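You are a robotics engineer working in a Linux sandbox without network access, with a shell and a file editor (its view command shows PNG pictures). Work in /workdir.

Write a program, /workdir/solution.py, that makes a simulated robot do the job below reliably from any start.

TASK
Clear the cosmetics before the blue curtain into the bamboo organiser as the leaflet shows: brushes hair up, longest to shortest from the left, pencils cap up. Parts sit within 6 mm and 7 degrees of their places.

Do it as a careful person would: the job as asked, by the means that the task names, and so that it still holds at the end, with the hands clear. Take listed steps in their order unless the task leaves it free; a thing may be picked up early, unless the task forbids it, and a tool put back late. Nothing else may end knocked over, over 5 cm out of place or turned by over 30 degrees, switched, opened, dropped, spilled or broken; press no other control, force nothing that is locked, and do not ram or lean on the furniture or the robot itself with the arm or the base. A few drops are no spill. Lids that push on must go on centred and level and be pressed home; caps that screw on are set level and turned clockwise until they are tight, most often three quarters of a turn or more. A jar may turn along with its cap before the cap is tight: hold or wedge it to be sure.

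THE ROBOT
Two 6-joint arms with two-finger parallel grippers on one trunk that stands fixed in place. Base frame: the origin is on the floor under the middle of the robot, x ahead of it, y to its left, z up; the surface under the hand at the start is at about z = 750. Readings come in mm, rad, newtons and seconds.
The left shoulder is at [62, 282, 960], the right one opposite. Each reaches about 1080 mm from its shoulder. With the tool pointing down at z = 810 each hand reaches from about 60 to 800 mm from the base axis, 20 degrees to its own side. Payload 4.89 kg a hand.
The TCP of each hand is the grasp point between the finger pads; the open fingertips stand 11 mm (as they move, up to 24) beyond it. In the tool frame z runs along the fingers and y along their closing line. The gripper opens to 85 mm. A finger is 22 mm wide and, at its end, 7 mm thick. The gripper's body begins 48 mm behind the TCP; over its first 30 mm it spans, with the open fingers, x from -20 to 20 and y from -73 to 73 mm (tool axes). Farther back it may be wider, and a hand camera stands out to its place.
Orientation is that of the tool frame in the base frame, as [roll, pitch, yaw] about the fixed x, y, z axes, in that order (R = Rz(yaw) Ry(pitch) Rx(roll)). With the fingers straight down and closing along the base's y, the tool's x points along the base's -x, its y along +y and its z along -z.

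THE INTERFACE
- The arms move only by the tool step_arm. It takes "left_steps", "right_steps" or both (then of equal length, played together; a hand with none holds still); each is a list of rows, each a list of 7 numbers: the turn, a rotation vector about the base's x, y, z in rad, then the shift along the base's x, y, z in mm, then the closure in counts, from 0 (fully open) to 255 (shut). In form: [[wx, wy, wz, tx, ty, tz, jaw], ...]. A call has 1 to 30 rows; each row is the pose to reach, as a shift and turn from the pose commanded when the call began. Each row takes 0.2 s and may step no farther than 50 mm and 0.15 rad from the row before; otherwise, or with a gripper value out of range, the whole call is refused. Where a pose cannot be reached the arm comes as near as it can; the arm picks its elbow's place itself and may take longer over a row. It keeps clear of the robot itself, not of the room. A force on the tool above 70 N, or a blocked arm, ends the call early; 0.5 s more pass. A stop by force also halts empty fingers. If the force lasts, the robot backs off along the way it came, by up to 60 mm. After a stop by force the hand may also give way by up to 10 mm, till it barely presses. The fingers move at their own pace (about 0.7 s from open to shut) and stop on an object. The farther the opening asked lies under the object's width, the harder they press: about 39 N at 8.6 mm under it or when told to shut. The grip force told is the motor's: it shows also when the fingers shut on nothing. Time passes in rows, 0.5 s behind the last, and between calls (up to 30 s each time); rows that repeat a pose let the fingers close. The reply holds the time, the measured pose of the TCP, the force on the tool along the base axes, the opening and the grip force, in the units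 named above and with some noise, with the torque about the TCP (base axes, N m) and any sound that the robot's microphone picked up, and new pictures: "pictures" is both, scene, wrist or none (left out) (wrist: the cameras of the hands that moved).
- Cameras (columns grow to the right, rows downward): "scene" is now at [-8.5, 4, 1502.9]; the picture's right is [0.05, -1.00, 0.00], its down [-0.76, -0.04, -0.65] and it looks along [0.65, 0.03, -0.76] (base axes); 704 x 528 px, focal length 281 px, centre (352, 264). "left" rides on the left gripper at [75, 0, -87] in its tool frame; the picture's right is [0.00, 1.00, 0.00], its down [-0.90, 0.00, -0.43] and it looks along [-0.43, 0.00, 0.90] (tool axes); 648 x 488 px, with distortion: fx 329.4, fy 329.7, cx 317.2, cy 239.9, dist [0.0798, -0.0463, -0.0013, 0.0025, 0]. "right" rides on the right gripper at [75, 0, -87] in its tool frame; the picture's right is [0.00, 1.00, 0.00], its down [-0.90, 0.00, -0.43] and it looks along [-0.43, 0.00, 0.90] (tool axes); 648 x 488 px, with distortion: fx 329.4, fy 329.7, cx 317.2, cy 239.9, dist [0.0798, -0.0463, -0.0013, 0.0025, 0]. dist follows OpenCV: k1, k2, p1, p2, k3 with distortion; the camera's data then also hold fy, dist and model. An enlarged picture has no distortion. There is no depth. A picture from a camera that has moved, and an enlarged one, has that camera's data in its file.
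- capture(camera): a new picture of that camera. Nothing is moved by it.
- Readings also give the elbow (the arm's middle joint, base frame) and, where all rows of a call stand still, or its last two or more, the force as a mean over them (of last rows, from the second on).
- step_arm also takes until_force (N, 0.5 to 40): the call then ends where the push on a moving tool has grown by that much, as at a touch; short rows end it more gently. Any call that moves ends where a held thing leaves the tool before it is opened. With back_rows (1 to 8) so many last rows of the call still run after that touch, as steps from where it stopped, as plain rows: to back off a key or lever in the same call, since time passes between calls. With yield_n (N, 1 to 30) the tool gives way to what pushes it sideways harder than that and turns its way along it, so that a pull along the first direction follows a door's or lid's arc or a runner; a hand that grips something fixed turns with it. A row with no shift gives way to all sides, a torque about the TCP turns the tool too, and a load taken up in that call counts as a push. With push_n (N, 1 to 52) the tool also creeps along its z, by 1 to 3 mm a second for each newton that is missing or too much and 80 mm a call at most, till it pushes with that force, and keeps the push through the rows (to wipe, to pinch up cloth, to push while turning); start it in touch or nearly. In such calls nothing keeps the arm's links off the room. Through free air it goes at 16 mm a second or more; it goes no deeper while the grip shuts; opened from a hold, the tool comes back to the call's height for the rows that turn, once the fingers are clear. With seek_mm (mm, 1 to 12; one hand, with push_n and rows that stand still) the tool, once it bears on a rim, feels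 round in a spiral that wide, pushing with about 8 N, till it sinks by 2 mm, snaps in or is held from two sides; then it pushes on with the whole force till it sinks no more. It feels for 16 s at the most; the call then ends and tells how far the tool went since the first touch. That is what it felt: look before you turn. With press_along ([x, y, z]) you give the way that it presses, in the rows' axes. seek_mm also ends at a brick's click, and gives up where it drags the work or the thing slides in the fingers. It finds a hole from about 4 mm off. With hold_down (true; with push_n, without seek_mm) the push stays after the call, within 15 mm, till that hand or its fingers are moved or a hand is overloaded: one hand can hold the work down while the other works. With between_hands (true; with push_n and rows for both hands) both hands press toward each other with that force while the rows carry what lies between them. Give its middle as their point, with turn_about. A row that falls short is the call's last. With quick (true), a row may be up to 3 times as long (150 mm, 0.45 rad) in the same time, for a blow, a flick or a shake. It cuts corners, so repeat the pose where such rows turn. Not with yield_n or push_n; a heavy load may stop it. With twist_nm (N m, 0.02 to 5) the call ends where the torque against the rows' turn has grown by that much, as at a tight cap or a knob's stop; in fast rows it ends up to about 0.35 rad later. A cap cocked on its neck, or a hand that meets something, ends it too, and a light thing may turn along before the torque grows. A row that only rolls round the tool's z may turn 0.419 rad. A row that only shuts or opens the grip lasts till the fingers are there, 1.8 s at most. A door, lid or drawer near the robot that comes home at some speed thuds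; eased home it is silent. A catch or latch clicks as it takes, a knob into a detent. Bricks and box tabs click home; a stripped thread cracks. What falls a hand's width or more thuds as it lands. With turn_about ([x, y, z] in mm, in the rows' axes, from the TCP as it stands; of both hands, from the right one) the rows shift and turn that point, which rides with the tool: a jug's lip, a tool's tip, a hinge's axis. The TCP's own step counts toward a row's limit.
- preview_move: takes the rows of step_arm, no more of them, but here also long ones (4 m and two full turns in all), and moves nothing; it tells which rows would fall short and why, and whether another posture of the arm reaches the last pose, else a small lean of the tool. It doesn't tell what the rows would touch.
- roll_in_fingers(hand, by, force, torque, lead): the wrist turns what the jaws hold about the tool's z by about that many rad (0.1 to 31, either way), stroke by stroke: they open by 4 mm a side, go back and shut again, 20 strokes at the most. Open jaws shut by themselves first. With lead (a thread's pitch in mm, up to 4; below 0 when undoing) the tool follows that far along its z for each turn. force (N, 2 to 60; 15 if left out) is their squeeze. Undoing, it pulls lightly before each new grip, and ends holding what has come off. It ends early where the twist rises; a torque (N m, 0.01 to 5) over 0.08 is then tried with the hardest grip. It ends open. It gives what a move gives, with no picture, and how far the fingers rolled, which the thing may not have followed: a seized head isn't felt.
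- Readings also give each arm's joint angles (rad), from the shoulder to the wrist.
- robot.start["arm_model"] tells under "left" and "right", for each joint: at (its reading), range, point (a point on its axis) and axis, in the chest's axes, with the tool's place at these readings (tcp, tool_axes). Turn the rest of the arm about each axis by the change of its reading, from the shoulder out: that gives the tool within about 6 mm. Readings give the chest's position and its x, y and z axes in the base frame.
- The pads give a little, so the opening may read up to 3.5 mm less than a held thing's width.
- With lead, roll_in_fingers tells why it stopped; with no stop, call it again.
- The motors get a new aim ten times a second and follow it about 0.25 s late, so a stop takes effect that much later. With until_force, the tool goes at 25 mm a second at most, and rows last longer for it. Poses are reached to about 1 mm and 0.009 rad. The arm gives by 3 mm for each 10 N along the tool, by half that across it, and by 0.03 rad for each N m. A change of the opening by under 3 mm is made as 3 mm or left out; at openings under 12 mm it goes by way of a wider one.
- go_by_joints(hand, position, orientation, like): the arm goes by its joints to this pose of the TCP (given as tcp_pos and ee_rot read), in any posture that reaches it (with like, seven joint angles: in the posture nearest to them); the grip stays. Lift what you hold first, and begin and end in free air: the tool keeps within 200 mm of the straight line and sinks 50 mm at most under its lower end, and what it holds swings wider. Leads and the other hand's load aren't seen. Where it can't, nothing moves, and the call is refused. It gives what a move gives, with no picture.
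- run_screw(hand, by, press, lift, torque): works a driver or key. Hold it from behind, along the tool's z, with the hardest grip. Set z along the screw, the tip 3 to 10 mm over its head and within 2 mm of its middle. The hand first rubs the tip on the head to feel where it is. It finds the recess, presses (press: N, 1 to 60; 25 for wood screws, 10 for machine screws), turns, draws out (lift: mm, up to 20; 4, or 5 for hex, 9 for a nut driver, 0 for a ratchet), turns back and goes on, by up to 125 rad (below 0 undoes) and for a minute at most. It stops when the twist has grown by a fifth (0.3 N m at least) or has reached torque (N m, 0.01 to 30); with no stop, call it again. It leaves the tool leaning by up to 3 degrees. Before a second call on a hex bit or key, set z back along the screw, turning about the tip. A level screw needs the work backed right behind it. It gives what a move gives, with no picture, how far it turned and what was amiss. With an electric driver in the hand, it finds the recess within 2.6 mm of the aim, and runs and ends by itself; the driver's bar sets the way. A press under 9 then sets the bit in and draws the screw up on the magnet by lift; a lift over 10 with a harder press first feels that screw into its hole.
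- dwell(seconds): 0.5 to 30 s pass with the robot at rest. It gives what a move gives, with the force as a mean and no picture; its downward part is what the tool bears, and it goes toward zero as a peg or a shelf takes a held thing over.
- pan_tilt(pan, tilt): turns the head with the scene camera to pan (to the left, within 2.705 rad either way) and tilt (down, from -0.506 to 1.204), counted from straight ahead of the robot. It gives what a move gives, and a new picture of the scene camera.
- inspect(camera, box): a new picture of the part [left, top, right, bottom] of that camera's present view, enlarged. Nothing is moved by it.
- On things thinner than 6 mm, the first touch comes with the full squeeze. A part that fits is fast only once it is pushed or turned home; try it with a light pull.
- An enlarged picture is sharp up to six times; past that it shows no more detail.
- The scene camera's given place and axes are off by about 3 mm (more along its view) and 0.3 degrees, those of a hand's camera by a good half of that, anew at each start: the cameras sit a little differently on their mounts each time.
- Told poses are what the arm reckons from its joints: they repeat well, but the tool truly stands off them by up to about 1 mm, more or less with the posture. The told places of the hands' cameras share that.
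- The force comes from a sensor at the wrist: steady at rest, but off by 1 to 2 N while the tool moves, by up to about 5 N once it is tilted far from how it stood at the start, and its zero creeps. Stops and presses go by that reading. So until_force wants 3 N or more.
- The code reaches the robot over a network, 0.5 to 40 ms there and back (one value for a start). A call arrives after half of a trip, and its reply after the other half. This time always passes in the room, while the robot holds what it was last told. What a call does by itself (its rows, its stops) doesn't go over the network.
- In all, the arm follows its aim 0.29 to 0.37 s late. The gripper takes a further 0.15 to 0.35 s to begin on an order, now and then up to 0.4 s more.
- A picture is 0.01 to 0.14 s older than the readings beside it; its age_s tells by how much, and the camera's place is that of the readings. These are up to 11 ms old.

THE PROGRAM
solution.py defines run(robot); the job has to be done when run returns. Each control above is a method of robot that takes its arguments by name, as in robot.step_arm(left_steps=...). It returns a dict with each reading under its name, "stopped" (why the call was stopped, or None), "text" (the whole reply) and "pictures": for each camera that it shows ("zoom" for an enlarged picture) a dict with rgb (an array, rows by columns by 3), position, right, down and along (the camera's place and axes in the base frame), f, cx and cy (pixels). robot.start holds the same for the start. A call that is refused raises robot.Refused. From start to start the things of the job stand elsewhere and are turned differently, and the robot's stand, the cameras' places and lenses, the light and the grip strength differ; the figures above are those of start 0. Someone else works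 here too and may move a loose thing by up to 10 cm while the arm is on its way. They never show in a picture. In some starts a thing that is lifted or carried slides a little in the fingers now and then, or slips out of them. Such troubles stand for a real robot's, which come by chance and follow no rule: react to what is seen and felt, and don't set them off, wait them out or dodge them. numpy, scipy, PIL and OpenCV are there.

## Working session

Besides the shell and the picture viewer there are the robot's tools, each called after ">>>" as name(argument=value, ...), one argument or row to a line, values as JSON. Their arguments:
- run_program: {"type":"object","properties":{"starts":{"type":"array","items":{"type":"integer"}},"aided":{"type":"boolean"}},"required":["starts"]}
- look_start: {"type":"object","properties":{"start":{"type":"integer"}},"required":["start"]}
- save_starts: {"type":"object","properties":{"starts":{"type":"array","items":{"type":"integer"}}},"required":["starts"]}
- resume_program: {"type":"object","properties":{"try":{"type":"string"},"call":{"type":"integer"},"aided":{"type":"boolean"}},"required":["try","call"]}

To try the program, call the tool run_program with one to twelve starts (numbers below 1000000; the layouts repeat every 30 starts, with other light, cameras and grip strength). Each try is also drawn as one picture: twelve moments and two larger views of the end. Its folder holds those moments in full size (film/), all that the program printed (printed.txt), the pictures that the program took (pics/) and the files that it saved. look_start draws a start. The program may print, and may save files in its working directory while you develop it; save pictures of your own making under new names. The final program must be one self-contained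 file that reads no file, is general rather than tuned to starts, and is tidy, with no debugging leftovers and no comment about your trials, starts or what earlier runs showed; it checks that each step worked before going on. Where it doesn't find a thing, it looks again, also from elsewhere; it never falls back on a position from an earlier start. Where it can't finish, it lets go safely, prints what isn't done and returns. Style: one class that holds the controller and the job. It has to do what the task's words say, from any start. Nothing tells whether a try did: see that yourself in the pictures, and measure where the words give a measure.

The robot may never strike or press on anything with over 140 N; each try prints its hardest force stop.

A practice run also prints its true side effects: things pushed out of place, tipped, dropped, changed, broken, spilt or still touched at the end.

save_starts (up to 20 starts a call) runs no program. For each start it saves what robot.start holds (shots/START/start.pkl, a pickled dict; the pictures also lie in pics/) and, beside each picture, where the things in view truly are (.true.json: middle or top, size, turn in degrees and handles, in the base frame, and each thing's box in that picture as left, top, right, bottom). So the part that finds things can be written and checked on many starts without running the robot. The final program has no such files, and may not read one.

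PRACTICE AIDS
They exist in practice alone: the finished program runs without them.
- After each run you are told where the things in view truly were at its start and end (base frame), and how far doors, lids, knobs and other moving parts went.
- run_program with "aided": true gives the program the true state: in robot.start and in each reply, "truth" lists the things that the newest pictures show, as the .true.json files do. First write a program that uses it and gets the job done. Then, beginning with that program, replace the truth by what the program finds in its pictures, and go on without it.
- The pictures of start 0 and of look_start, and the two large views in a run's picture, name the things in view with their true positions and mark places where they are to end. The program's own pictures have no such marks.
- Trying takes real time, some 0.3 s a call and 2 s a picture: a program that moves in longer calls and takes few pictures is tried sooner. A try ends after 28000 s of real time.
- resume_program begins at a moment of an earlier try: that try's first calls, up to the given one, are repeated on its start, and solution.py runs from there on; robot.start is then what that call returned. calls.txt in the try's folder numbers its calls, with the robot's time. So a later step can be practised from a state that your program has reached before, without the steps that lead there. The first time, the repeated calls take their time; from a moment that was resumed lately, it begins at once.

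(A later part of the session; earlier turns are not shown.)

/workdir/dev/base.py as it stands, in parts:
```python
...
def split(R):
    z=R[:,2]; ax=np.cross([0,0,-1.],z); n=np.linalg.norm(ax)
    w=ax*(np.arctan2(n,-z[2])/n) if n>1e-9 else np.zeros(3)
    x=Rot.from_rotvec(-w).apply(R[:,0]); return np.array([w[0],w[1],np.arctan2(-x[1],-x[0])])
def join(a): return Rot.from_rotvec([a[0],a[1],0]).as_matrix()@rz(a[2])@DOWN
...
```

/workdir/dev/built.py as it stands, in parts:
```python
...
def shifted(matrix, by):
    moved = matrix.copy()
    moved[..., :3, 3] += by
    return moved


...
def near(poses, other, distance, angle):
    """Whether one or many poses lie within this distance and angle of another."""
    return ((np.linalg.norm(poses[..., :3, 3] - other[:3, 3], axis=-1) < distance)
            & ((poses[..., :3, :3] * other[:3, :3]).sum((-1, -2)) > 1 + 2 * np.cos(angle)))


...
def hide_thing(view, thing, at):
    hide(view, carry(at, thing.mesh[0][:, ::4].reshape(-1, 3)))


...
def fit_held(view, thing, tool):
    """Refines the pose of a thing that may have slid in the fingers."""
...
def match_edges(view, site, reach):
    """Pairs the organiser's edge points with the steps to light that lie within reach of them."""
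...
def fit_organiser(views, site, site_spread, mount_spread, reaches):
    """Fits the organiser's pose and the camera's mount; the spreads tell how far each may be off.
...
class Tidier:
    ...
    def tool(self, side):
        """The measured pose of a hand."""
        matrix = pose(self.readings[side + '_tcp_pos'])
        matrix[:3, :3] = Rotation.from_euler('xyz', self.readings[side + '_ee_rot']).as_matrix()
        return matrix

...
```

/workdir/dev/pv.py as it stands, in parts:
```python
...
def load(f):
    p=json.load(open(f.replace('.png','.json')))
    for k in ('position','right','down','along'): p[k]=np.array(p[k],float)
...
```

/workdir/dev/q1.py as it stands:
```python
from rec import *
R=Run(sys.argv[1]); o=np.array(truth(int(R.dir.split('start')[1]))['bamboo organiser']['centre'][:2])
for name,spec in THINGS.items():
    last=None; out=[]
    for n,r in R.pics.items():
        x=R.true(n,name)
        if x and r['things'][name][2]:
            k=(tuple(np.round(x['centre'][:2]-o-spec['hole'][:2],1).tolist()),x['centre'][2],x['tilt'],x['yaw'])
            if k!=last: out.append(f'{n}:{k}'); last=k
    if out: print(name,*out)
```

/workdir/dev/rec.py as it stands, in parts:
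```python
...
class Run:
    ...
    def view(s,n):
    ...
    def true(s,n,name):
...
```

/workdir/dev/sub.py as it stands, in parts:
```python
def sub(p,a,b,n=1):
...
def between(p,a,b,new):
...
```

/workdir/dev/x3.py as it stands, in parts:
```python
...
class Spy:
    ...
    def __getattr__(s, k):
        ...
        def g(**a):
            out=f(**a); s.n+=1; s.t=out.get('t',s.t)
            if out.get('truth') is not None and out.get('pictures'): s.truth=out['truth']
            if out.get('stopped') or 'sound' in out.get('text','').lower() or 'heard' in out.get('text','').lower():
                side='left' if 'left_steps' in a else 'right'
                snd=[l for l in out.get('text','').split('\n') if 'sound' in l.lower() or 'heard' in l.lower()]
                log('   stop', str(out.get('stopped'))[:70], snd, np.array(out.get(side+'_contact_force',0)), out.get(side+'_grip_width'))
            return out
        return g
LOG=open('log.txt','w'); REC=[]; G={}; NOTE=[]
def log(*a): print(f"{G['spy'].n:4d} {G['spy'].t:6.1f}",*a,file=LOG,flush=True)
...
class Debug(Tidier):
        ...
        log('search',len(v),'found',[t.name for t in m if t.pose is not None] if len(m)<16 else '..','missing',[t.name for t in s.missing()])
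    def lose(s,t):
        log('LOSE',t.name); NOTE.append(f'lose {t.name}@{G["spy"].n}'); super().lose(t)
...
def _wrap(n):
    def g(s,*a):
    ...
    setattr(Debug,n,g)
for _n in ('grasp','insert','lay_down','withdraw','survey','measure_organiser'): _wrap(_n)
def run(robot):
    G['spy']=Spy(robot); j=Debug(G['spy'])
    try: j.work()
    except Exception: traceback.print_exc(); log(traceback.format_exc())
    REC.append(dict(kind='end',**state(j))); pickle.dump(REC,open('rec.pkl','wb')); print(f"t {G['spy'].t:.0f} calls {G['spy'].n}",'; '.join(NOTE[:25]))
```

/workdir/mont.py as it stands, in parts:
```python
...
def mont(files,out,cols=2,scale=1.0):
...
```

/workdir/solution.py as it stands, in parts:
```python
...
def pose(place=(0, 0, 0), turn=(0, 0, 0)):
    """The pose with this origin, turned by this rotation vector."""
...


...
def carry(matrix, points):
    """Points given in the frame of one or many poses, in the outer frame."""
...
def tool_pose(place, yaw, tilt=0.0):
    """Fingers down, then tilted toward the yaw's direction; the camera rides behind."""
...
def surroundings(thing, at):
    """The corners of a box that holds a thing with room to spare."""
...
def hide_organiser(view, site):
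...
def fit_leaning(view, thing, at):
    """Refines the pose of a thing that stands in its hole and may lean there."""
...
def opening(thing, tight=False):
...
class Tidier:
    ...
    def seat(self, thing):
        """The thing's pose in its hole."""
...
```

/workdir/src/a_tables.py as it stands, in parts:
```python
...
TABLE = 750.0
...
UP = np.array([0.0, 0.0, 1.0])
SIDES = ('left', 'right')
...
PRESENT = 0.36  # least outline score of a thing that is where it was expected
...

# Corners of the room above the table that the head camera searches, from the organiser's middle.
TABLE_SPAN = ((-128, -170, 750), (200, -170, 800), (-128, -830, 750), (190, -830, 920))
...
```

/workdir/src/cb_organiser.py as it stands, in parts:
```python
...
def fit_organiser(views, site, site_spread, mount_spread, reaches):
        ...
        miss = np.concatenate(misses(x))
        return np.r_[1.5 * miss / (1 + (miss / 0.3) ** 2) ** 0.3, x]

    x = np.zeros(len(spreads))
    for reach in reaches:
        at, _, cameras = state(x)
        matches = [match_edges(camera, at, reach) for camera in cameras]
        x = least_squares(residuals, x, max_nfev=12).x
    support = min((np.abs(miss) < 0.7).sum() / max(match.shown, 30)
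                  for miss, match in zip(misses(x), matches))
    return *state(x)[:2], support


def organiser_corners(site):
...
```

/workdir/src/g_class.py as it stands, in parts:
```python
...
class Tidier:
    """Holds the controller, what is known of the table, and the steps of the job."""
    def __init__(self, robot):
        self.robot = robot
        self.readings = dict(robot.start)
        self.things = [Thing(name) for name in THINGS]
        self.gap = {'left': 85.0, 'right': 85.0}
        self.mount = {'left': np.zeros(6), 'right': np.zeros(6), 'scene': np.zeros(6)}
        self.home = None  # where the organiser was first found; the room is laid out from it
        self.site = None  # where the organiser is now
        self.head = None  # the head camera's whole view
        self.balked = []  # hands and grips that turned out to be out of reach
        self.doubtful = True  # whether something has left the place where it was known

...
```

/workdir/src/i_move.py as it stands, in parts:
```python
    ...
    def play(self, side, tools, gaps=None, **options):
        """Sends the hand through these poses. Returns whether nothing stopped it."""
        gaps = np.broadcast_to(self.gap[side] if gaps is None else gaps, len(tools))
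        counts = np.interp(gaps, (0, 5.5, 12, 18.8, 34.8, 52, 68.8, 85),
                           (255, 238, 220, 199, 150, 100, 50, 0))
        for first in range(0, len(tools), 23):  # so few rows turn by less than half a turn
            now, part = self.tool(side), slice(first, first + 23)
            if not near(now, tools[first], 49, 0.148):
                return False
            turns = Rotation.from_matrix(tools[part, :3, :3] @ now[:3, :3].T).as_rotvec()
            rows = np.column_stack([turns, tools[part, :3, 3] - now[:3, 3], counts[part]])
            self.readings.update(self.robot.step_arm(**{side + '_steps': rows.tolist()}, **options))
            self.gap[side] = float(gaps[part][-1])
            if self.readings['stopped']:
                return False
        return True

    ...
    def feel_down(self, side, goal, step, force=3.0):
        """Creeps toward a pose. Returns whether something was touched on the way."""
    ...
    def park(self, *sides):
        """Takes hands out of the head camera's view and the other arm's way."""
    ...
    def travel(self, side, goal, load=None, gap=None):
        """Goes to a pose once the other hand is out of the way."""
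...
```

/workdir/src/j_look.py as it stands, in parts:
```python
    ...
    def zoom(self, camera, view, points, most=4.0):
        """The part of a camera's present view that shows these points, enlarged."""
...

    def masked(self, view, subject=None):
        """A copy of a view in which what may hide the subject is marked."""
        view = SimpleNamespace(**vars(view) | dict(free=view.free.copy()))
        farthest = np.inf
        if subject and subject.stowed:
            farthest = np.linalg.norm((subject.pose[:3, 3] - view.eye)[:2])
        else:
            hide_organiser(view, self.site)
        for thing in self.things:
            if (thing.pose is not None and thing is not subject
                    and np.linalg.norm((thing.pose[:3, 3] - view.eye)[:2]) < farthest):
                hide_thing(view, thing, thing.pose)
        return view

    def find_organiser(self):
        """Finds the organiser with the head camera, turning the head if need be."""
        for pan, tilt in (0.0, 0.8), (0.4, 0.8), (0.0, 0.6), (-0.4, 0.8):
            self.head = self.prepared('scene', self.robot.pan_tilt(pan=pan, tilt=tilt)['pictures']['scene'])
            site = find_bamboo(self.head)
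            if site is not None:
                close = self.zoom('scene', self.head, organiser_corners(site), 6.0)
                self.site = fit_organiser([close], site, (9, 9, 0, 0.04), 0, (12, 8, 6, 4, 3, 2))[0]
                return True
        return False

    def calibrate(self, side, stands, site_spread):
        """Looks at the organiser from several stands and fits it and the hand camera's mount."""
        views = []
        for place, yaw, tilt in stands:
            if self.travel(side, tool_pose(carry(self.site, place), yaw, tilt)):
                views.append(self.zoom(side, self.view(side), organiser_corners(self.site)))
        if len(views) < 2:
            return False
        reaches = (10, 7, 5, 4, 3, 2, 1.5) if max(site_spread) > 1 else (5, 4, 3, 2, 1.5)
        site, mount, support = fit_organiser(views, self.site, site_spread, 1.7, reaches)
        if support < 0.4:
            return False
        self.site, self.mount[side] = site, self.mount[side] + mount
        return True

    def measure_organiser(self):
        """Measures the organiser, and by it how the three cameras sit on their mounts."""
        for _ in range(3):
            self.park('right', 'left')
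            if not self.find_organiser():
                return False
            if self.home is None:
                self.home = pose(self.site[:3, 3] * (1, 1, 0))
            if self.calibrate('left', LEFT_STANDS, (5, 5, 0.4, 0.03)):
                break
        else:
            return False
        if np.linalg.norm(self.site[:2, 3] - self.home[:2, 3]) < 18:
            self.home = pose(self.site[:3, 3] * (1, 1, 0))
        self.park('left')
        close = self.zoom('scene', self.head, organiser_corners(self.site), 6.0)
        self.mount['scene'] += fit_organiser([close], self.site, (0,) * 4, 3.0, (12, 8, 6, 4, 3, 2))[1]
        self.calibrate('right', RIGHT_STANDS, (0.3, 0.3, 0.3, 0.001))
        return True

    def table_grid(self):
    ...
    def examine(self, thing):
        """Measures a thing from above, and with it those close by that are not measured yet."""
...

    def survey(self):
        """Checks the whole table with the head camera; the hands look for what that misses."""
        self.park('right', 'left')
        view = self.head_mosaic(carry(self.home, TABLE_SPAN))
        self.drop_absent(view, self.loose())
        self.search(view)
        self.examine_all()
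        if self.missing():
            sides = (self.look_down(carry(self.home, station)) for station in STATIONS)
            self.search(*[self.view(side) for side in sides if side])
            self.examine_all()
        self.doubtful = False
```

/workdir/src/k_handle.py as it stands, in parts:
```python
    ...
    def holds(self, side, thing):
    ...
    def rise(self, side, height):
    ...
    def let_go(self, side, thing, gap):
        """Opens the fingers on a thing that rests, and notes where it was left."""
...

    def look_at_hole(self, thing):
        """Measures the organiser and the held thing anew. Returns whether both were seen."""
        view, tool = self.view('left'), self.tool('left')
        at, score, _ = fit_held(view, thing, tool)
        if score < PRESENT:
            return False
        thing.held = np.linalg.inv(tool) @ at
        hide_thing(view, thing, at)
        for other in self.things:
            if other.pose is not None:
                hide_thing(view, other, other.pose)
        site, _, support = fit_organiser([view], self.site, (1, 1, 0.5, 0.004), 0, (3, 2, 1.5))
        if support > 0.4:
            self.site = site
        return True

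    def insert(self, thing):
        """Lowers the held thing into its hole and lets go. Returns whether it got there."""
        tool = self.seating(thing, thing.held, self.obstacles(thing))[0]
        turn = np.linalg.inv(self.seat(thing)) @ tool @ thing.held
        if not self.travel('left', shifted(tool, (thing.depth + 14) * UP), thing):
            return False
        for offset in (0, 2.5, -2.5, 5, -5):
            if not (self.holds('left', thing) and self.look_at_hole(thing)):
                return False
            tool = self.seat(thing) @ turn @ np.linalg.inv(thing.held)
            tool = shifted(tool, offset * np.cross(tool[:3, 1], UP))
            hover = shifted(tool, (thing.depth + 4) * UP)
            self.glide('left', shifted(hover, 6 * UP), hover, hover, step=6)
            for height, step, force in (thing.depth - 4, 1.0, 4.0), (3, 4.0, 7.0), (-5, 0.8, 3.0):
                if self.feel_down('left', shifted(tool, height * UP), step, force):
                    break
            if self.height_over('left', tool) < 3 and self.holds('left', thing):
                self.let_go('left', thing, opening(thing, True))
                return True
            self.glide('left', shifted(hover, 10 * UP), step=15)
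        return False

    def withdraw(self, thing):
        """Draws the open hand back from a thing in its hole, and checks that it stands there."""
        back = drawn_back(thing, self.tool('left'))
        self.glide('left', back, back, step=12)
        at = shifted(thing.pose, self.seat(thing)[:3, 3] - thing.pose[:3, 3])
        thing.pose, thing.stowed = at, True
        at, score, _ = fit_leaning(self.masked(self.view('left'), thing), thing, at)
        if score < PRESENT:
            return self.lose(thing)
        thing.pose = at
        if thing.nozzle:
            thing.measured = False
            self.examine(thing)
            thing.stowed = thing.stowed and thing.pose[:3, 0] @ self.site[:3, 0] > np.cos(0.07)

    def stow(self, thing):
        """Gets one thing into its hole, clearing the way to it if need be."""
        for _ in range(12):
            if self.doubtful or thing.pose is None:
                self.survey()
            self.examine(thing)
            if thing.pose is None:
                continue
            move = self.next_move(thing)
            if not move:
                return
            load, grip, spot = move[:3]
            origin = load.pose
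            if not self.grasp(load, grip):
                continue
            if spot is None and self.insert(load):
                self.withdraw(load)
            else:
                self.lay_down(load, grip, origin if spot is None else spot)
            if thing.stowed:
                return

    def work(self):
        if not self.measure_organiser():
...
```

```bash
cd /workdir/dev && export OMP_NUM_THREADS=1 OPENBLAS_NUM_THREADS=1 && python3 q1.py 016; sed -n 48,79p ../runs/016_start0/log.txt | cut -c1-190; sed -n 185,204p ../runs/016_start0/log.txt | cut -c1-190; python3 -c "
import json;d=json.load(open('/workdir/shots/0/pics/000_scene.true.json'));d=d.get('things',d) if isinstance(d,dict) else d
for x in d[:20]: print(x)" | cut -c1-260 | head -8
```

```text
powder brush 84:((-5.0, 2.0), 847.0, 4, 179.0) 104:((-6.0, 2.0), 847.0, 4, 179.0)
eyeliner brush 104:((5.0, 0.0), 842.0, 6, -180.0) 248:((5.0, 0.0), 842.0, 6, 180.0)
eyebrow brush 181:((-1.0, -1.0), 841.0, 0, 178.0) 281:((-1.0, 0.0), 841.0, 0, 178.0)
lip brush 215:((-2.0, -2.0), 831.0, 3, 179.0)
lip balm 281:((-2.0, 0.0), 792.0, 0, 179.0)
eyeliner pen 315:((-1.0, -1.0), 806.0, 0, -180.0)
lip liner 333:((0.0, 0.0), 798.0, 0, -180.0)
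  64   69.1 PLAN powder brush -> ('powder brush', 'left', 'room 8.0 gap 23', array([ 600.2, -129.6,  777.2,  -88.7,  -28.5,    0. ]), None) 0.0s
  67   77.1    fit_resting powder brush (8, False) d [0.1 0.1 1.3] score 0.71 share 1.00 true-est [ 0.8  1.  -0.1] tilt 87 yaw 91.0
  68   77.1    fit_resting powder brush (1.5, False) d [-0.   0.2 -0.7] score 0.70 share 1.00 true-est [ 0.6  0.3 -0.1] tilt 87 yaw 91.0
  71   83.2    feel (4.5, 4.0) False left to go [ 0.2 -0.   0.3] F [-0.7  0.   0.3]
  72   85.3    stop stopped in row 8 (left hand): the force on the tool changed by as much [] [-0.8  0.8  0.6] 22.4
  72   85.3    feel (0.8,) True left to go [ 0.1 -0.   3.1] F [-0.8  0.8  0.6]
  74   87.4 GRASP powder brush True w 12.4 85.3
  77   95.0    fit_held powder brush () d [-0.  -0.6 -0.9] score 0.66 share 0.60 true-est [0.5 0.2 0.1] tilt 0 yaw -179.0
  77   95.0    organiser [0. 0. 0.] yaw 0.0 sup 0.00 [561.1 364.8  -0.3]
  79   98.5    feel (1.0, 4.0) False left to go [-0.8 -0.3 -0.2] F [-1.1 -0.9  0.4]
  80  101.9    feel (4.0, 7.0) False left to go [ 0.7 -0.3 -0.1] F [-1.2 -0.3  0.5]
  81  104.0    stop stopped in row 8 (left hand): the force on the tool changed by as much [] [-0.8 -1.   1.3] 12.4
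  81  104.0    feel (0.8, 3.0) True left to go [ 0.4 -0.4  4.5] F [-0.8 -1.   1.3]
  82  105.2 INSERT powder brush True w 18.9 85.3
  84  106.7    fit_leaning powder brush () d [ 0.7  2.4 -0. ] score 0.64 share 1.00 true-est [-4.5 -0.7 -0.1] tilt 4 yaw 179.0
  84  106.7 WITHDRAW powder brush None w 18.9 85.3
  84  106.7 PLAN eyeliner brush -> ('eyeliner brush', 'left', 'room 6.3 gap 16', array([565.5, 116. , 777.2, 137.5, -28.5,   0. ]), None) 0.0s
  87  114.4    fit_resting eyeliner brush (8, False) d [-0.  -0.8 -0.7] score 0.63 share 0.98 true-est [ 0.7 -0.4  0.4] tilt 89 yaw -37.0
  88  114.4    fit_resting eyeliner brush (1.5, False) d [ 0.   0.3 -0. ] score 0.68 share 0.99 true-est [ 0.9 -0.2  0.4] tilt 89 yaw -37.0
  91  120.5    feel (4.5, 4.0) False left to go [-0.2  0.2  0.2] F [-0.2 -0.6  0.3]
  92  122.5    stop stopped in row 8 (left hand): the force on the tool changed by as much [] [-0.4 -0.6  0.9] 15.9
  92  122.5    feel (0.8,) True left to go [0.  0.1 3.4] F [-0.4 -0.6  0.9]
  94  124.8 GRASP eyeliner brush True w 5.7 85.3
  97  133.0    fit_held eyeliner brush () d [ 0.  -0.7 -0.5] score 0.76 share 0.74 true-est [0.1 0.8 0.1] tilt 1 yaw 180.0
  97  133.0    organiser [0. 0. 0.] yaw 0.0 sup 0.00 [561.1 364.8  -0.3]
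  99  136.5    feel (1.0, 4.0) False left to go [ 0.1  0.6 -0. ] F [-1.2 -0.8 -0.1]
 100  139.9    feel (4.0, 7.0) False left to go [-0.2 -0.3 -0. ] F [-1.  -0.3  0.6]
 101  141.6    stop stopped in row 6 (left hand): the force on the tool changed by as much [] [-0.9 -0.3  1. ] 5.7
 101  141.6    feel (0.8, 3.0) True left to go [-0.2 -0.2  6.2] F [-0.9 -0.3  1. ]
 102  142.8 INSERT eyeliner brush True w 12.7 85.3
 104  144.2    fit_leaning eyeliner brush () d [ 7.1  0.4 -0.3] score 0.75 share 1.00 true-est [-1.3  0.   1.1] tilt 6 yaw -180.0
 104  144.2 WITHDRAW eyeliner brush None w 12.7 85.3
 193  301.2    stop stopped in row 8 (left hand): the force on the tool changed by as much [] [-0.5  0.2  0.9] 6.8
 193  301.2    feel (0.8,) True left to go [-0.3 -0.3  5.5] F [-0.5  0.2  0.9]
 196  304.5 LAY_DOWN lip brush None w 16.7 85.3
 196  304.5 PLAN lip brush -> ('lip brush', 'left', 'room 8.0 gap 17', array([611. , -97.7, 777.2, -89.5, -28.5,   0. ]), None) 0.0s
 198  308.1    fit_resting lip brush (8, False) d [0.  1.6 1.1] score 0.70 share 1.00 true-est [-2.6  0.3 -0.4] tilt 89 yaw 90.0
 199  308.1    fit_resting lip brush (1.5, False) d [-0.  -0.4 -0.1] score 0.63 share 1.00 true-est [-2.3  0.2 -0.4] tilt 89 yaw 90.0
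 202  314.1    feel (4.5, 4.0) False left to go [-0.1  0.4  0.3] F [-0.2  0.8 -0.4]
 203  316.5    stop stopped in row 9 (left hand): the force on the tool changed by as much [] [-0.6  0.4  0.1] 17.3
 203  316.5    feel (0.8,) True left to go [-0.4  0.2  3.3] F [-0.6  0.4  0.1]
 205  318.5 GRASP lip brush True w 7.3 85.3
 208  326.0    fit_held lip brush () d [-0.  -0.6 -0. ] score 0.69 share 0.71 true-est [0.4 0.7 0.2] tilt 1 yaw 178.0
 208  326.0    organiser [0. 0. 0.] yaw 0.0 sup 0.00 [561.1 364.8  -0.3]
 210  329.4    feel (1.0, 4.0) False left to go [-0.4 -0.1  0.2] F [-1.  -0.2 -0.1]
 211  332.9    feel (4.0, 7.0) False left to go [ 0.9 -0.2  0.3] F [-1.1 -0.7 -0.1]
 212  334.8    stop stopped in row 7 (left hand): the force on the tool changed by as much [] [-0.7 -1.   0.2] 7.3
 212  334.8    feel (0.8, 3.0) True left to go [ 0.4 -0.4  5.2] F [-0.7 -1.   0.2]
 213  336.0 INSERT lip brush True w 14.0 85.3
 215  337.4    fit_leaning lip brush () d [ 0.8 -2.1 -0. ] score 0.76 share 1.00 true-est [-1.9  0.7  0.4] tilt 3 yaw 179.0
 215  337.4 WITHDRAW lip brush None w 14.0 85.3
 215  337.4 PLAN eyeshadow brush -> ('eyeshadow brush', 'left', 'room 8.0 gap 20', array([662.9,  90. , 774.9, -22.3,   0. ,   0. ]), array([551. , 119.8, 754.8])) 0.1s
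{'name': 'bamboo organiser', 'centre': [562.0, 365.0, 783.0], 'size': [340.0, 200.0, 66.0], 'yaw': -90.0, 'tilt': 0, 'foot_top_z': [750.0, 816.0], 'box': [191, 242, 308, 303]}
{'name': 'face cream jar', 'centre': [696.0, -70.0, 770.0], 'size': [70.0, 70.0, 41.0], 'yaw': -70.0, 'tilt': 0, 'foot_top_z': [750.0, 791.0], 'box': [372, 249, 392, 259]}
{'name': 'cleansing balm jar', 'centre': [698.0, -144.0, 767.0], 'size': [64.0, 64.0, 35.0], 'yaw': -90.0, 'tilt': 0, 'foot_top_z': [750.0, 785.0], 'box': [393, 251, 411, 259]}
{'name': 'face powder jar', 'centre': [676.0, -216.0, 769.0], 'size': [62.0, 62.0, 39.0], 'yaw': -100.0, 'tilt': 0, 'foot_top_z': [750.0, 789.0], 'box': [414, 253, 433, 264]}
{'name': 'foundation bottle', 'centre': [692.0, -18.0, 777.0], 'size': [34.0, 34.0, 54.0], 'yaw': -84.0, 'tilt': 0, 'foot_top_z': [750.0, 804.0], 'box': [362, 243, 373, 256]}
{'name': 'toner bottle', 'centre': [516.0, -398.0, 827.0], 'size': [49.0, 49.0, 154.0], 'yaw': 160.0, 'tilt': 0, 'foot_top_z': [750.0, 904.0], 'box': [477, 270, 508, 304]}
{'name': 'lotion pump bottle', 'centre': [722.0, -418.0, 822.0], 'size': [50.0, 50.0, 144.0], 'yaw': 101.0, 'tilt': 0, 'foot_top_z': [750.0, 894.0], 'box': [469, 219, 495, 256]}
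{'name': 'lip balm', 'centre': [599.0, 35.0, 757.0], 'size': [14.0, 12.0, 73.0], 'yaw': -174.0, 'tilt': 90, 'foot_top_z': [750.0, 764.0], 'box': [349, 268, 355, 280]}
```

```bash
cd /workdir/dev && export OMP_NUM_THREADS=1 OPENBLAS_NUM_THREADS=1 && cat > t1.py <<'E'
from rec import *
R=Run('016'); ims=[]
for r in R.rec:
    if r['kind']=='fit_held':
        n=r['pic']; j,v=R.view(n); t=j.by[r['name']]; tool=j.tool('left')
        at,sc,sh=fit_held(v,t,tool)
        hide_thing(v,t,at)
        for o in j.things:
            if o.pose is not None: hide_thing(v,o,o.pose)
        out=[]
        for sh_ in ((0,0,0),(2,-2,0),(15,10,0)):
            site,_,sup=fit_organiser([v],shifted(j.site,sh_),(1,1,.5,.004),0,(3,2,1.5)); out+=[(site-j.site)[:3,3],round(sup,2)]
        m=match_edges(v,j.site,1.5)
        print(n,t.name,round(sc,2),m.shown,len(m.points),*out)
        im=R.im(n); im[v.free<.5]=im[v.free<.5]*.6
        for u,w in m.pixels: cv2.circle(im,(int(u),int(w)),1,(0,255,0),-1)
        ims.append(im)
mont(ims[:6],'/workdir/pics/a.png',3)
E
python3 t1.py
```

```text
77 powder brush 0.66 168 162 [-0.48  0.01 -0.21] 0.98 [-0.12 -0.3  -0.48] 0.98 [15.18 10.    0.05] 0.02
97 eyeliner brush 0.75 26 23 [-0.43  0.   -0.14] 0.87 [ 0.1  -1.99 -0.6 ] 0.9 [14.99 10.   -0.  ] 0.06
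174 eyebrow brush 0.76 147 140 [-0.1  -0.01 -0.17] 0.92 [ 0.43 -0.36 -0.48] 0.92 [14.35 10.   -0.29] 0.03
208 lip brush 0.71 115 113 [-0.31  0.14 -0.01] 0.9 [ 0.13  0.   -0.28] 0.91 [15.05  9.71 -0.05] 0.03
241 eyeshadow brush 0.63 102 83 [-0.48  0.08  0.01] 0.72 [-0.28 -0.09 -0.04] 0.76 [15.04  9.32 -0.18] 0.03
274 lip balm 0.72 160 128 [-0.1  -0.27 -0.17] 0.76 [ 0.16 -0.46 -0.21] 0.73 [14.69  9.86 -0.44] 0.04
308 eyeliner pen 0.81 152 102 [-0.44  0.06  0.15] 0.56 [ 0.66 -0.52 -0.16] 0.57 [15.02 10.18 -0.08] 0.03
326 lip liner 0.67 104 76 [0.2  0.46 0.05] 0.64 [ 1.33  0.11 -0.23] 0.64 [14.92 10.02 -0.09] 0.03
```

View /workdir/pics/a.png

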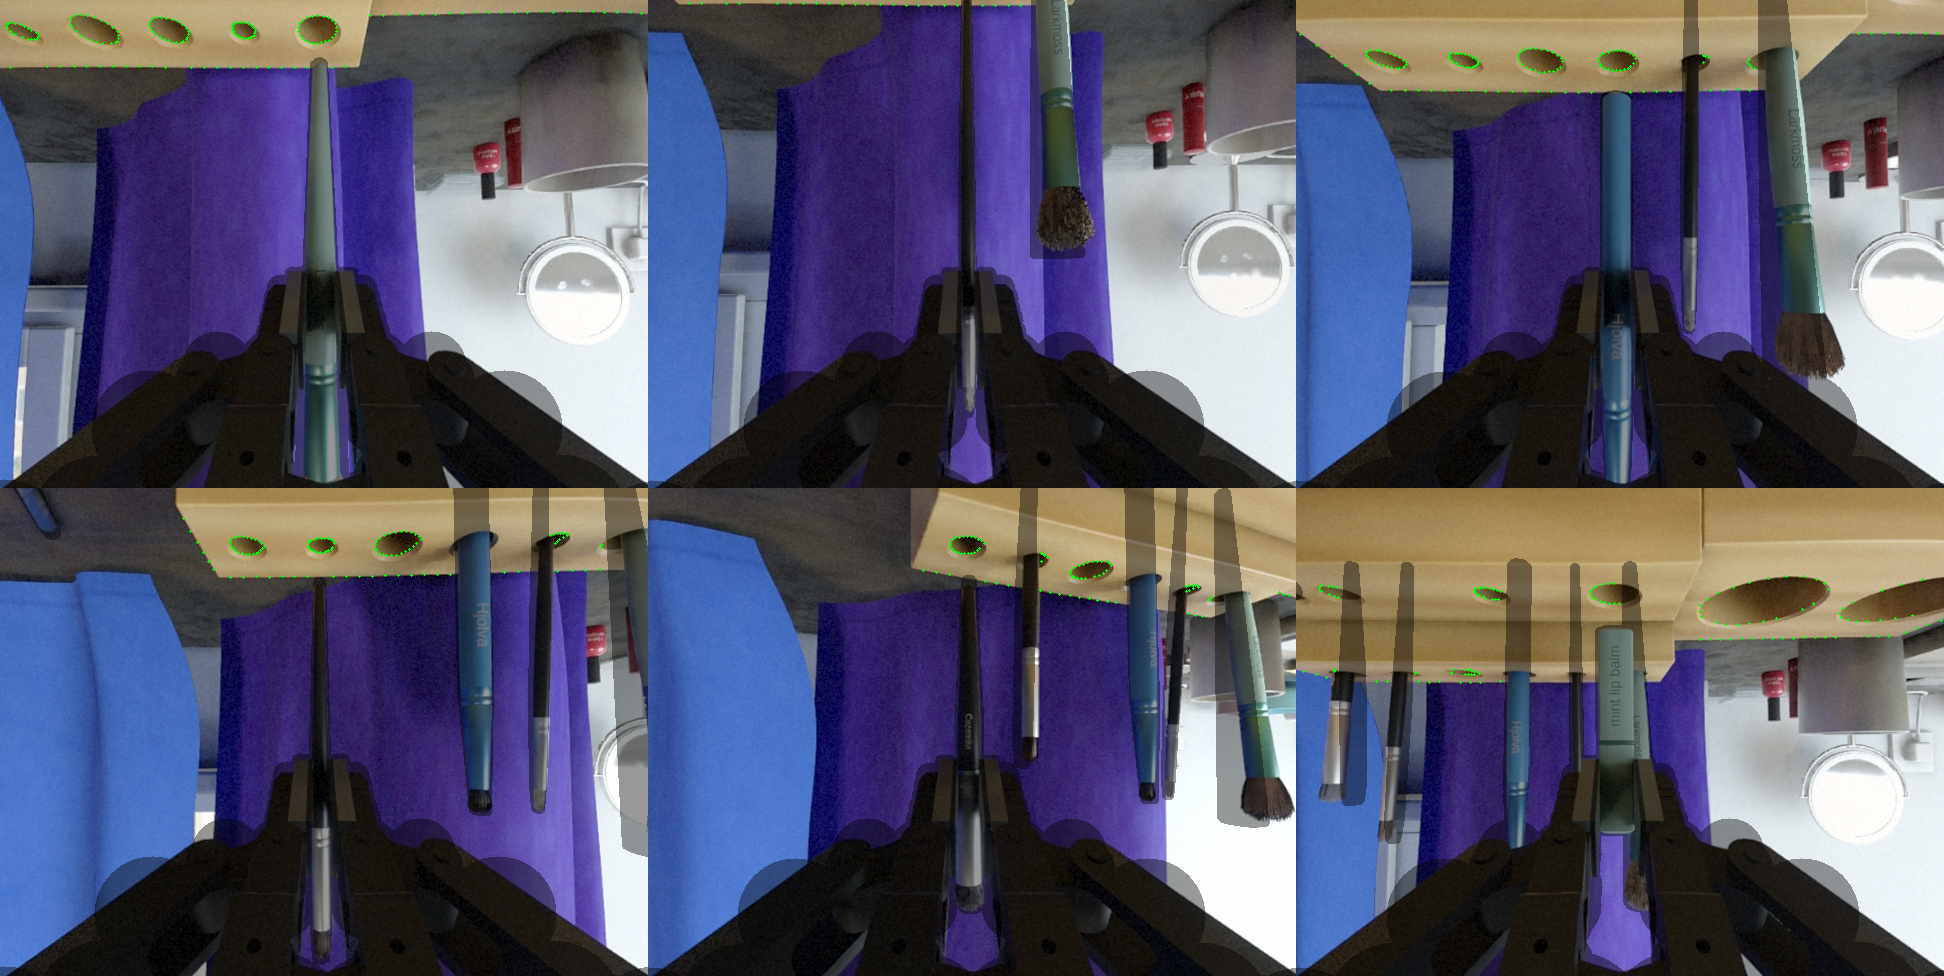

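```bash
cd /workdir/dev && export OMP_NUM_THREADS=1 OPENBLAS_NUM_THREADS=1 && cat > e1.py <<'E'
from sub import *
sub('cb_organiser.py','''    support = min((np.abs(miss) < 0.7).sum() / max(match.shown, 30)
''','''    support = min(((np.abs(miss) < 0.7).sum() + 0.3 * max(30 - match.shown, 0)) / max(match.shown, 30)
''')
sub('g_class.py',"        self.head = None","        self.site_known = False\n        self.head = None")
sub('g_class.py',"    def lose(",'''    def move_site(self, site):
        """Notes a new place of the organiser, and with it of what stands in it."""
        for thing in self.things:
            if thing.stowed:
                thing.pose = site @ np.linalg.inv(self.site) @ thing.pose
        self.site = site

    def in_hole(self, thing):
        return thing.pose is not None and near(thing.pose, self.seat(thing), 10, np.pi)

    def lose(''')
between('j_look.py','    def masked(','    def find_organiser','''    def masked(self, view, subject=None, organiser=True):
        """A copy of a view in which what may hide the subject is marked."""
        view = SimpleNamespace(**vars(view) | dict(free=view.free.copy()))
        farthest = np.inf
        if subject and self.in_hole(subject):
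            farthest = np.linalg.norm((subject.pose[:3, 3] - view.eye)[:2])
        elif organiser:
            hide_organiser(view, self.site)
        for thing in self.things:
            if (thing.pose is not None and thing is not subject
                    and np.linalg.norm((thing.pose[:3, 3] - view.eye)[:2]) < farthest):
                hide_thing(view, thing, thing.pose)
        return view

''')
sub('j_look.py',"                self.site = fit_organiser([close], site, (9, 9, 0, 0.04), 0, (12, 8, 6, 4, 3, 2))[0]","                self.move_site(fit_organiser([close], site, (9, 9, 0, 0.04), 0, (12, 8, 6, 4, 3, 2))[0])")
sub('j_look.py',"                views.append(self.zoom(side, self.view(side), organiser_corners(self.site)))","                close = self.zoom(side, self.view(side), organiser_corners(self.site))\n                views.append(self.masked(close, organiser=False))")
sub('j_look.py',"        self.site, self.mount[side] = site, self.mount[side] + mount\n","        self.move_site(site)\n        self.mount[side] += mount\n")
sub('j_look.py','''        close = self.zoom('scene', self.head, organiser_corners(self.site), 6.0)
        self.mount''','''        close = self.masked(self.zoom('scene', self.head, organiser_corners(self.site), 6.0), organiser=False)
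        self.mount''')
sub('j_look.py','''(0.3, 0.3, 0.3, 0.001))
        return True''','''(0.3, 0.3, 0.3, 0.001))
        self.site_known = self.doubtful = True
        return True''')
sub('j_look.py','    def survey(','''    def stands_in_hole(self, thing, view):
        """Whether a view shows the thing in its hole; None if it shows too little of it."""
        known, stowed = thing.pose, thing.stowed
        thing.pose, thing.stowed = self.seat(thing), True
        if known is not None:
            thing.pose[:3, :3] = known[:3, :3]
        at, score, share = fit_leaning(self.masked(view, thing), thing, thing.pose)
        if share > 0.2 and score > PRESENT:
            thing.pose = at
            return True
        thing.pose, thing.stowed = known, stowed
        return False if share > 0.2 else None

    def check_holes(self, things):
        """Looks at these things' holes from several stands; a thing is lost if none shows it there."""
        absent = set()
        for place, yaw, tilt in CHECK_STANDS:
            if things and self.travel('left', tool_pose(carry(self.site, place), yaw, tilt), gap=85):
                view = self.view('left')
                verdicts = {thing: self.stands_in_hole(thing, view) for thing in things}
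                absent |= {thing for thing in things if verdicts[thing] is False}
                things = [thing for thing in things if not verdicts[thing]]
        for thing in absent.intersection(things):
            self.lose(thing)

    def survey(''')
sub('a_tables.py','# Corners of the room','''# Where the left hand stands to see what is in the organiser.
CHECK_STANDS = (((-40, -80, 960), 0.0, 0.75), ((-40, 70, 960), 0.3, 0.75), ((-10, -120, 1010), 0.6, 0.4))

# Corners of the room''')
between('k_handle.py','    def look_at_hole(','    def insert(','''    def look_at_hole(self, thing):
        """Measures the held thing and the organiser anew. Returns whether both were seen."""
        view, tool = self.view('left'), self.tool('left')
        at, score, _ = fit_held(view, thing, tool)
        if score < PRESENT:
            return False
        thing.held = np.linalg.inv(tool) @ at
        hide_thing(view, thing, at)
        site, _, support = fit_organiser([self.masked(view, organiser=False)], self.site,
                                         (1, 1, 0.5, 0.004), 0, (3, 2, 1.5))
        if support > 0.4:
            self.move_site(site)
        self.site_known = support > 0.2
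        return self.site_known

''')
between('k_handle.py','        at = shifted(thing.pose, self.seat(thing)','    def stow(','''        thing.stowed = True
        if not self.stands_in_hole(thing, self.view('left')):
            self.check_holes([thing])
        if thing.stowed and thing.nozzle:
            thing.measured = False
            self.examine(thing)
            thing.stowed = thing.stowed and thing.pose[:3, 0] @ self.site[:3, 0] > np.cos(0.07)

''')
sub('k_handle.py','''            if self.doubtful or thing.pose is None:
                self.survey()
''','''            if thing.stowed or not (self.site_known or self.measure_organiser()):
                return
            if self.doubtful or thing.pose is None:
                self.survey()
''')
between('k_handle.py','            if thing.stowed:\n                return\n\n    def work','def run(','''
    def let_down(self):
        """Lowers whatever a hand still holds until it rests, and lets go of it."""
        for side, thing in itertools.product(SIDES, self.things):
            if thing.held is not None and self.holds(side, thing):
                tool = self.tool(side)
                self.feel_down(side, shifted(tool, (TABLE - tool[2, 3]) * UP), 2.0)
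                self.let_go(side, thing, opening(thing))
                self.rise(side, 60)

    def work(self):
        """Does the job, going over it once more if the last look finds something amiss."""
        try:
            for _ in range(2):
                for thing in self.things:
                    self.stow(thing)
                if self.site_known:
                    self.check_holes([thing for thing in self.things if thing.stowed])
                if all(thing.stowed for thing in self.things):
                    break
        except self.robot.Refused as refusal:
            print('The robot refused a move:', refusal)
            self.let_down()
        self.park('right', 'left')
        left = [thing.name for thing in self.things if not thing.stowed]
        print('Not done: ' + ', '.join(left) if left else 'All is in the organiser.')


''')
sub('i_move.py','''            if self.readings['stopped']:
                return False''','''            if self.readings['stopped']:
                self.doubtful |= 'until_force' not in options
                return False''')
# harness
sub('/workdir/dev/x3.py',"for _n in ('grasp','insert','lay_down','withdraw','survey','measure_organiser'): _wrap(_n)","""for _n in ('grasp','insert','lay_down','withdraw','survey','measure_organiser','check_holes'): _wrap(_n)
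def _lah(s,t):
    o=Tidier.look_at_hole(s,t)
    if o and t.lies and t.parts[0][1]<3 and G['spy'].truth is not None:
        s.zoom('scene',s.head,surroundings(t,s.tool('left')@t.held),6.0); REC.append(dict(kind='headzoom',pic=G['spy'].n,name=t.name))
    return o
Debug.look_at_hole=_lah
def _lg(s,side,t,gap):
    Tidier.let_go(s,side,t,gap); d=np.linalg.inv(s.seat(t))@t.pose
    if s.in_hole(t): log('   RELEASE',t.name,'foot',d[:3,3],'lean',np.degrees(d[:2,2])); REC.append(dict(kind='release',name=t.name,pose=t.pose,site=s.site,tool=s.tool(side),n=G['spy'].n))
Debug.let_go=_lg""")
sub('/workdir/dev/x3.py',"            return out\n        return g","""            odd=[k for k in out if 'reach' in k or 'short' in k]
            if odd or 'reach' in out.get('text','') or 'short' in out.get('text',''): log('   REACH',[(k,out[k]) for k in odd],[l[:160] for l in out.get('text','').split('\\n') if 'reach' in l or 'short' in l])
            return out
        return g""")
sub('/workdir/dev/x3.py',"LOG=open(","KEEP=None\nLOG=open(")
E
python3 e1.py; cd ..; dev/build.sh dev/x3.py; sed -n '/def stow/,/def let_down/p' solution.py; grep -n "m\[0\].name" dev/x3.py | cut -c1-100
```

```text
    def stow(self, thing):
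        """Gets one thing into its hole, clearing the way to it if need be."""
        for _ in range(12):
            if thing.stowed or not (self.site_known or self.measure_organiser()):
                return
            if self.doubtful or thing.pose is None:
                self.survey()
            self.examine(thing)
            if thing.pose is None:
                continue
            move = self.next_move(thing)
            if not move:
                return
            load, grip, spot = move[:3]
            origin = load.pose
            if not self.grasp(load, grip):
                continue
            if spot is None and self.insert(load):
                self.withdraw(load)
            else:
                self.lay_down(load, grip, origin if spot is None else spot)

    def let_down(self):
73:        log('PLAN',t.name,'->',m and (m[0].name,m[1].side,'room %.1f gap %.0f'%(m[1].room,m[1].ga
```

>>> run_program(
  starts=[0,1,3,5,9,13,16,19,22,25,27,28],
  aided=true,
)

```text
start 0: the program ran to its end; ended at 2859 s after 1805 calls; force stops 0; side effects: none; picture: runs/018_start0/film.png
truly, at the start (base frame, mm): bamboo organiser middle [562.0, 365.0, 783.0], turned -90.0 degrees; face cream jar middle [696.0, -70.0, 770.0], turned -70.0 degrees; cleansing balm jar middle [698.0, -144.0, 767.0], turned -90.0 degrees; face powder jar middle [676.0, -216.0, 769.0], turned -100.0 degrees; foundation bottle middle [692.0, -18.0, 777.0], turned -84.0 degrees; toner bottle middle [516.0, -398.0, 827.0], turned 160.0 degrees; lotion pump bottle middle [722.0, -418.0, 822.0], turned 101.0 degrees; lip balm middle [599.0, 35.0, 757.0], turned -174.0 degrees; eyeliner pen middle [518.0, -132.0, 754.0], turned -31.0 degrees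; eyebrow pencil middle [634.0, 165.0, 755.0], turned 65.0 degrees; lip liner middle [527.0, -12.0, 754.0], turned 178.0 degrees; powder brush middle [601.0, -117.0, 757.0], turned 91.0 degrees; eyeliner brush middle [604.0, 83.0, 753.0], turned -37.0 degrees; eyebrow brush middle [649.0, 19.0, 756.0], turned -85.0 degrees; blush brush middle [665.0, -321.0, 757.0], turned 165.0 degrees; lip brush middle [595.0, -267.0, 753.0], turned 153.0 degrees
truly, at the end (base frame, mm): bamboo organiser middle [562.0, 365.0, 783.0], turned -90.0 degrees; face cream jar middle [512.0, 486.0, 776.0], turned -36.0 degrees; cleansing balm jar middle [513.0, 393.0, 773.0], turned -157.0 degrees; face powder jar middle [512.0, 309.0, 775.0], turned -60.0 degrees; foundation bottle middle [510.0, 232.0, 783.0], turned -90.0 degrees; toner bottle middle [612.0, 498.0, 833.0], turned -120.0 degrees; lotion pump bottle middle [722.0, -418.0, 822.0], turned 101.0 degrees; lip balm middle [588.0, 359.0, 792.0], turned 180.0 degrees; eyeliner pen middle [587.0, 309.0, 806.0], turned 178.0 degrees; eyebrow pencil middle [634.0, 165.0, 755.0], turned 65.0 degrees; lip liner middle [587.0, 228.0, 798.0], turned -180.0 degrees; powder brush middle [642.0, 369.0, 847.0], turned -180.0 degrees; eyeliner brush middle [635.0, 337.0, 842.0], turned -149.0 degrees; eyebrow brush middle [638.0, 306.0, 841.0], turned -160.0 degrees; blush brush middle [638.0, 276.0, 837.0], turned -139.0 degrees; lip brush middle [636.0, 247.0, 831.0], turned -160.0 degrees
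truly, parts that move: lotion pump slides from 0 (shut) to 9 (open) mm: -0 at the start, -0 to -0 on the way, -0 at the end; pencil drawer slides from 0 (shut) to 190 (open) mm: 68 at the start, 68 to 68 on the way, 68 at the end
Not done: eyebrow pencil, lotion pump bottle
t 2859 calls 1805 noplan eyebrow pencil; grasp lotion pump bottle failed@409; grasp lotion pump bottle failed@415; grasp lotion pump bottle failed@421; grasp lotion pump bottle failed@427; grasp lotion pump bottle failed@433; grasp lotion pump bottle failed@439; grasp lotion pump bottle failed@445; grasp lotion pump bottle failed@451; grasp lotion pump bottle failed@457; grasp lotion pump bottle failed@463; grasp lotion pump bottle failed@469; grasp lotion pump bottle failed@475; insert face cream jar failed@508; lose face cream jar@515; insert face cream jar failed@562; insert face cream jar failed@601; insert face cream jar failed@641; insert face cream jar failed@681; insert face cream jar failed@722; insert face cream jar failed@764; insert face cream jar failed@803; insert face cream jar failed@841; insert face cream jar failed@879; insert face cream jar failed@918

start 1: the program ran to its end; ended at 4240 s after 2852 calls; force stops 0; side effects: none; picture: runs/018_start1/film.png
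truly, at the start (base frame, mm): bamboo organiser middle [662.0, 315.0, 783.0], turned -90.0 degrees; face cream jar middle [799.0, -134.0, 770.0], turned -60.0 degrees; cleansing balm jar middle [574.0, -22.0, 767.0], turned -168.0 degrees; face powder jar middle [776.0, -266.0, 769.0], turned -100.0 degrees; foundation bottle middle [792.0, -68.0, 777.0], turned -84.0 degrees; toner bottle middle [839.0, -497.0, 827.0], turned 159.0 degrees; lotion pump bottle middle [693.0, -409.0, 822.0], turned -4.0 degrees; lip balm middle [822.0, 112.0, 757.0], turned -147.0 degrees; eyeliner pen middle [677.0, -213.0, 754.0], turned -47.0 degrees; eyebrow pencil middle [732.0, 112.0, 755.0], turned 58.0 degrees; lip liner middle [671.0, -60.0, 754.0], turned -173.0 degrees; powder brush middle [718.0, -151.0, 757.0], turned 120.0 degrees; eyeliner brush middle [704.0, 33.0, 753.0], turned -37.0 degrees; eyebrow brush middle [749.0, -31.0, 756.0], turned -85.0 degrees; blush brush middle [781.0, -329.0, 757.0], turned 160.0 degrees; lip brush middle [644.0, -305.0, 753.0], turned 160.0 degrees
truly, at the end (base frame, mm): bamboo organiser middle [660.0, 314.0, 783.0], turned -90.0 degrees; face cream jar middle [801.0, -134.0, 770.0], turned -58.0 degrees; cleansing balm jar middle [591.0, -35.0, 767.0], turned -81.0 degrees; face powder jar middle [610.0, 257.0, 775.0], turned -89.0 degrees; foundation bottle middle [611.0, 183.0, 783.0], turned -90.0 degrees; toner bottle middle [839.0, -497.0, 827.0], turned 159.0 degrees; lotion pump bottle middle [693.0, -409.0, 822.0], turned -4.0 degrees; lip balm middle [686.0, 309.0, 792.0], turned -179.0 degrees; eyeliner pen middle [687.0, 259.0, 806.0], turned -179.0 degrees; eyebrow pencil middle [687.0, 201.0, 795.0], turned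 -176.0 degrees; lip liner middle [688.0, 177.0, 798.0], turned -149.0 degrees; powder brush middle [746.0, 316.0, 846.0], turned -179.0 degrees; eyeliner brush middle [743.0, 286.0, 842.0], turned -147.0 degrees; eyebrow brush middle [738.0, 257.0, 841.0], turned -179.0 degrees; blush brush middle [738.0, 225.0, 837.0], turned -150.0 degrees; lip brush middle [742.0, 194.0, 831.0], turned -180.0 degrees
truly, parts that move: lotion pump slides from 0 (shut) to 9 (open) mm: -0 at the start, -0 to -0 on the way, -0 at the end; pencil drawer slides from 0 (shut) to 190 (open) mm: 68 at the start, 68 to 68 on the way, 68 at the end
Not done: toner bottle, lotion pump bottle, face cream jar, cleansing balm jar
t 4240 calls 2852 insert eyeliner brush failed@147; grasp eyeliner brush failed@157; insert eyeliner brush failed@198; grasp eyeliner brush failed@208; grasp lotion pump bottle failed@493; grasp lotion pump bottle failed@496; grasp lotion pump bottle failed@499; grasp lotion pump bottle failed@502; grasp lotion pump bottle failed@505; grasp lotion pump bottle failed@508; grasp lotion pump bottle failed@511; grasp lotion pump bottle failed@514; grasp lotion pump bottle failed@517; grasp lotion pump bottle failed@520; grasp lotion pump bottle failed@523; grasp lotion pump bottle failed@526; grasp lotion pump bottle failed@536; grasp lotion pump bottle failed@546; grasp lotion pump bottle failed@556; grasp lotion pump bottle failed@566; grasp lotion pump bottle failed@576; grasp lotion pump bottle failed@586; grasp lotion pump bottle failed@596; grasp lotion pump bottle failed@606; grasp lotion pump bottle failed@616

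start 3: the program ran to its end; ended at 3572 s after 2133 calls; force stops 0; side effects: none; picture: runs/018_start3/film.png
truly, at the start (base frame, mm): bamboo organiser middle [651.0, 418.0, 783.0], turned -90.0 degrees; face cream jar middle [796.0, -20.0, 770.0], turned -70.0 degrees; cleansing balm jar middle [798.0, -94.0, 767.0], turned -90.0 degrees; face powder jar middle [626.0, -340.0, 769.0], turned -46.0 degrees; foundation bottle middle [792.0, 32.0, 777.0], turned -84.0 degrees; toner bottle middle [830.0, -376.0, 827.0], turned 156.0 degrees; lotion pump bottle middle [831.0, -289.0, 822.0], turned -90.0 degrees; lip balm middle [699.0, 85.0, 757.0], turned -174.0 degrees; eyeliner pen middle [606.0, -56.0, 754.0], turned -24.0 degrees; eyebrow pencil middle [732.0, 212.0, 755.0], turned 58.0 degrees; lip liner middle [650.0, 41.0, 754.0], turned -180.0 degrees; powder brush middle [698.0, -55.0, 757.0], turned 122.0 degrees; eyeliner brush middle [704.0, 133.0, 753.0], turned -37.0 degrees; eyebrow brush middle [749.0, 69.0, 756.0], turned -85.0 degrees; blush brush middle [742.0, -197.0, 757.0], turned 158.0 degrees; lip brush middle [676.0, -216.0, 753.0], turned 169.0 degrees
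truly, at the end (base frame, mm): bamboo organiser middle [651.0, 418.0, 783.0], turned -90.0 degrees; face cream jar middle [599.0, 539.0, 776.0], turned -10.0 degrees; cleansing balm jar middle [601.0, 447.0, 780.0], turned -40.0 degrees; face powder jar middle [601.0, 362.0, 775.0], turned -26.0 degrees; foundation bottle middle [600.0, 285.0, 783.0], turned -90.0 degrees; toner bottle middle [704.0, 552.0, 833.0], turned -156.0 degrees; lotion pump bottle middle [831.0, -289.0, 822.0], turned -90.0 degrees; lip balm middle [678.0, 413.0, 792.0], turned -180.0 degrees; eyeliner pen middle [678.0, 363.0, 806.0], turned 180.0 degrees; eyebrow pencil middle [678.0, 303.0, 795.0], turned 180.0 degrees; lip liner middle [677.0, 281.0, 798.0], turned -140.0 degrees; powder brush middle [723.0, 425.0, 847.0], turned -180.0 degrees; eyeliner brush middle [723.0, 393.0, 842.0], turned -180.0 degrees; eyebrow brush middle [729.0, 360.0, 841.0], turned 160.0 degrees; blush brush middle [726.0, 328.0, 837.0], turned -180.0 degrees; lip brush middle [724.0, 297.0, 831.0], turned 180.0 degrees
truly, parts that move: lotion pump slides from 0 (shut) to 9 (open) mm: -0 at the start, -0 to -0 on the way, -0 at the end; pencil drawer slides from 0 (shut) to 190 (open) mm: 68 at the start, 68 to 68 on the way, 68 at the end
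Not done: lotion pump bottle, cleansing balm jar
t 3572 calls 2133 grasp foundation bottle failed@118; grasp foundation bottle failed@121; grasp foundation bottle failed@124; grasp foundation bottle failed@127; grasp foundation bottle failed@130; grasp foundation bottle failed@133; grasp foundation bottle failed@136; grasp foundation bottle failed@139; grasp foundation bottle failed@142; grasp foundation bottle failed@145; grasp foundation bottle failed@148; grasp foundation bottle failed@151; insert blush brush failed@202; insert toner bottle failed@604; lose toner bottle@611; lose lotion pump bottle@641; grasp lotion pump bottle failed@641; lose lotion pump bottle@653; grasp lotion pump bottle failed@653; lose lotion pump bottle@665; grasp lotion pump bottle failed@665; lose lotion pump bottle@677; grasp lotion pump bottle failed@677; lose lotion pump bottle@689; grasp lotion pump bottle failed@689

start 5: the program ran to its end; ended at 1612 s after 1033 calls; force stops 0; side effects: none; picture: runs/018_start5/film.png
truly, at the start (base frame, mm): bamboo organiser middle [662.0, 315.0, 783.0], turned -90.0 degrees; face cream jar middle [795.0, -120.0, 770.0], turned -70.0 degrees; cleansing balm jar middle [798.0, -194.0, 767.0], turned -90.0 degrees; face powder jar middle [706.0, -444.0, 769.0], turned 108.0 degrees; foundation bottle middle [792.0, -68.0, 777.0], turned -84.0 degrees; toner bottle middle [845.0, -487.0, 827.0], turned -83.0 degrees; lotion pump bottle middle [831.0, -389.0, 822.0], turned -90.0 degrees; lip balm middle [699.0, -15.0, 757.0], turned -174.0 degrees; eyeliner pen middle [607.0, -199.0, 754.0], turned -19.0 degrees; eyebrow pencil middle [732.0, 112.0, 755.0], turned 58.0 degrees; lip liner middle [671.0, -55.0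, 754.0], turned 178.0 degrees; powder brush middle [686.0, -171.0, 757.0], turned 114.0 degrees; eyeliner brush middle [704.0, 33.0, 753.0], turned -37.0 degrees; eyebrow brush middle [749.0, -31.0, 756.0], turned -85.0 degrees; blush brush middle [781.0, -329.0, 757.0], turned 160.0 degrees; lip brush middle [686.0, -338.0, 753.0], turned 173.0 degrees
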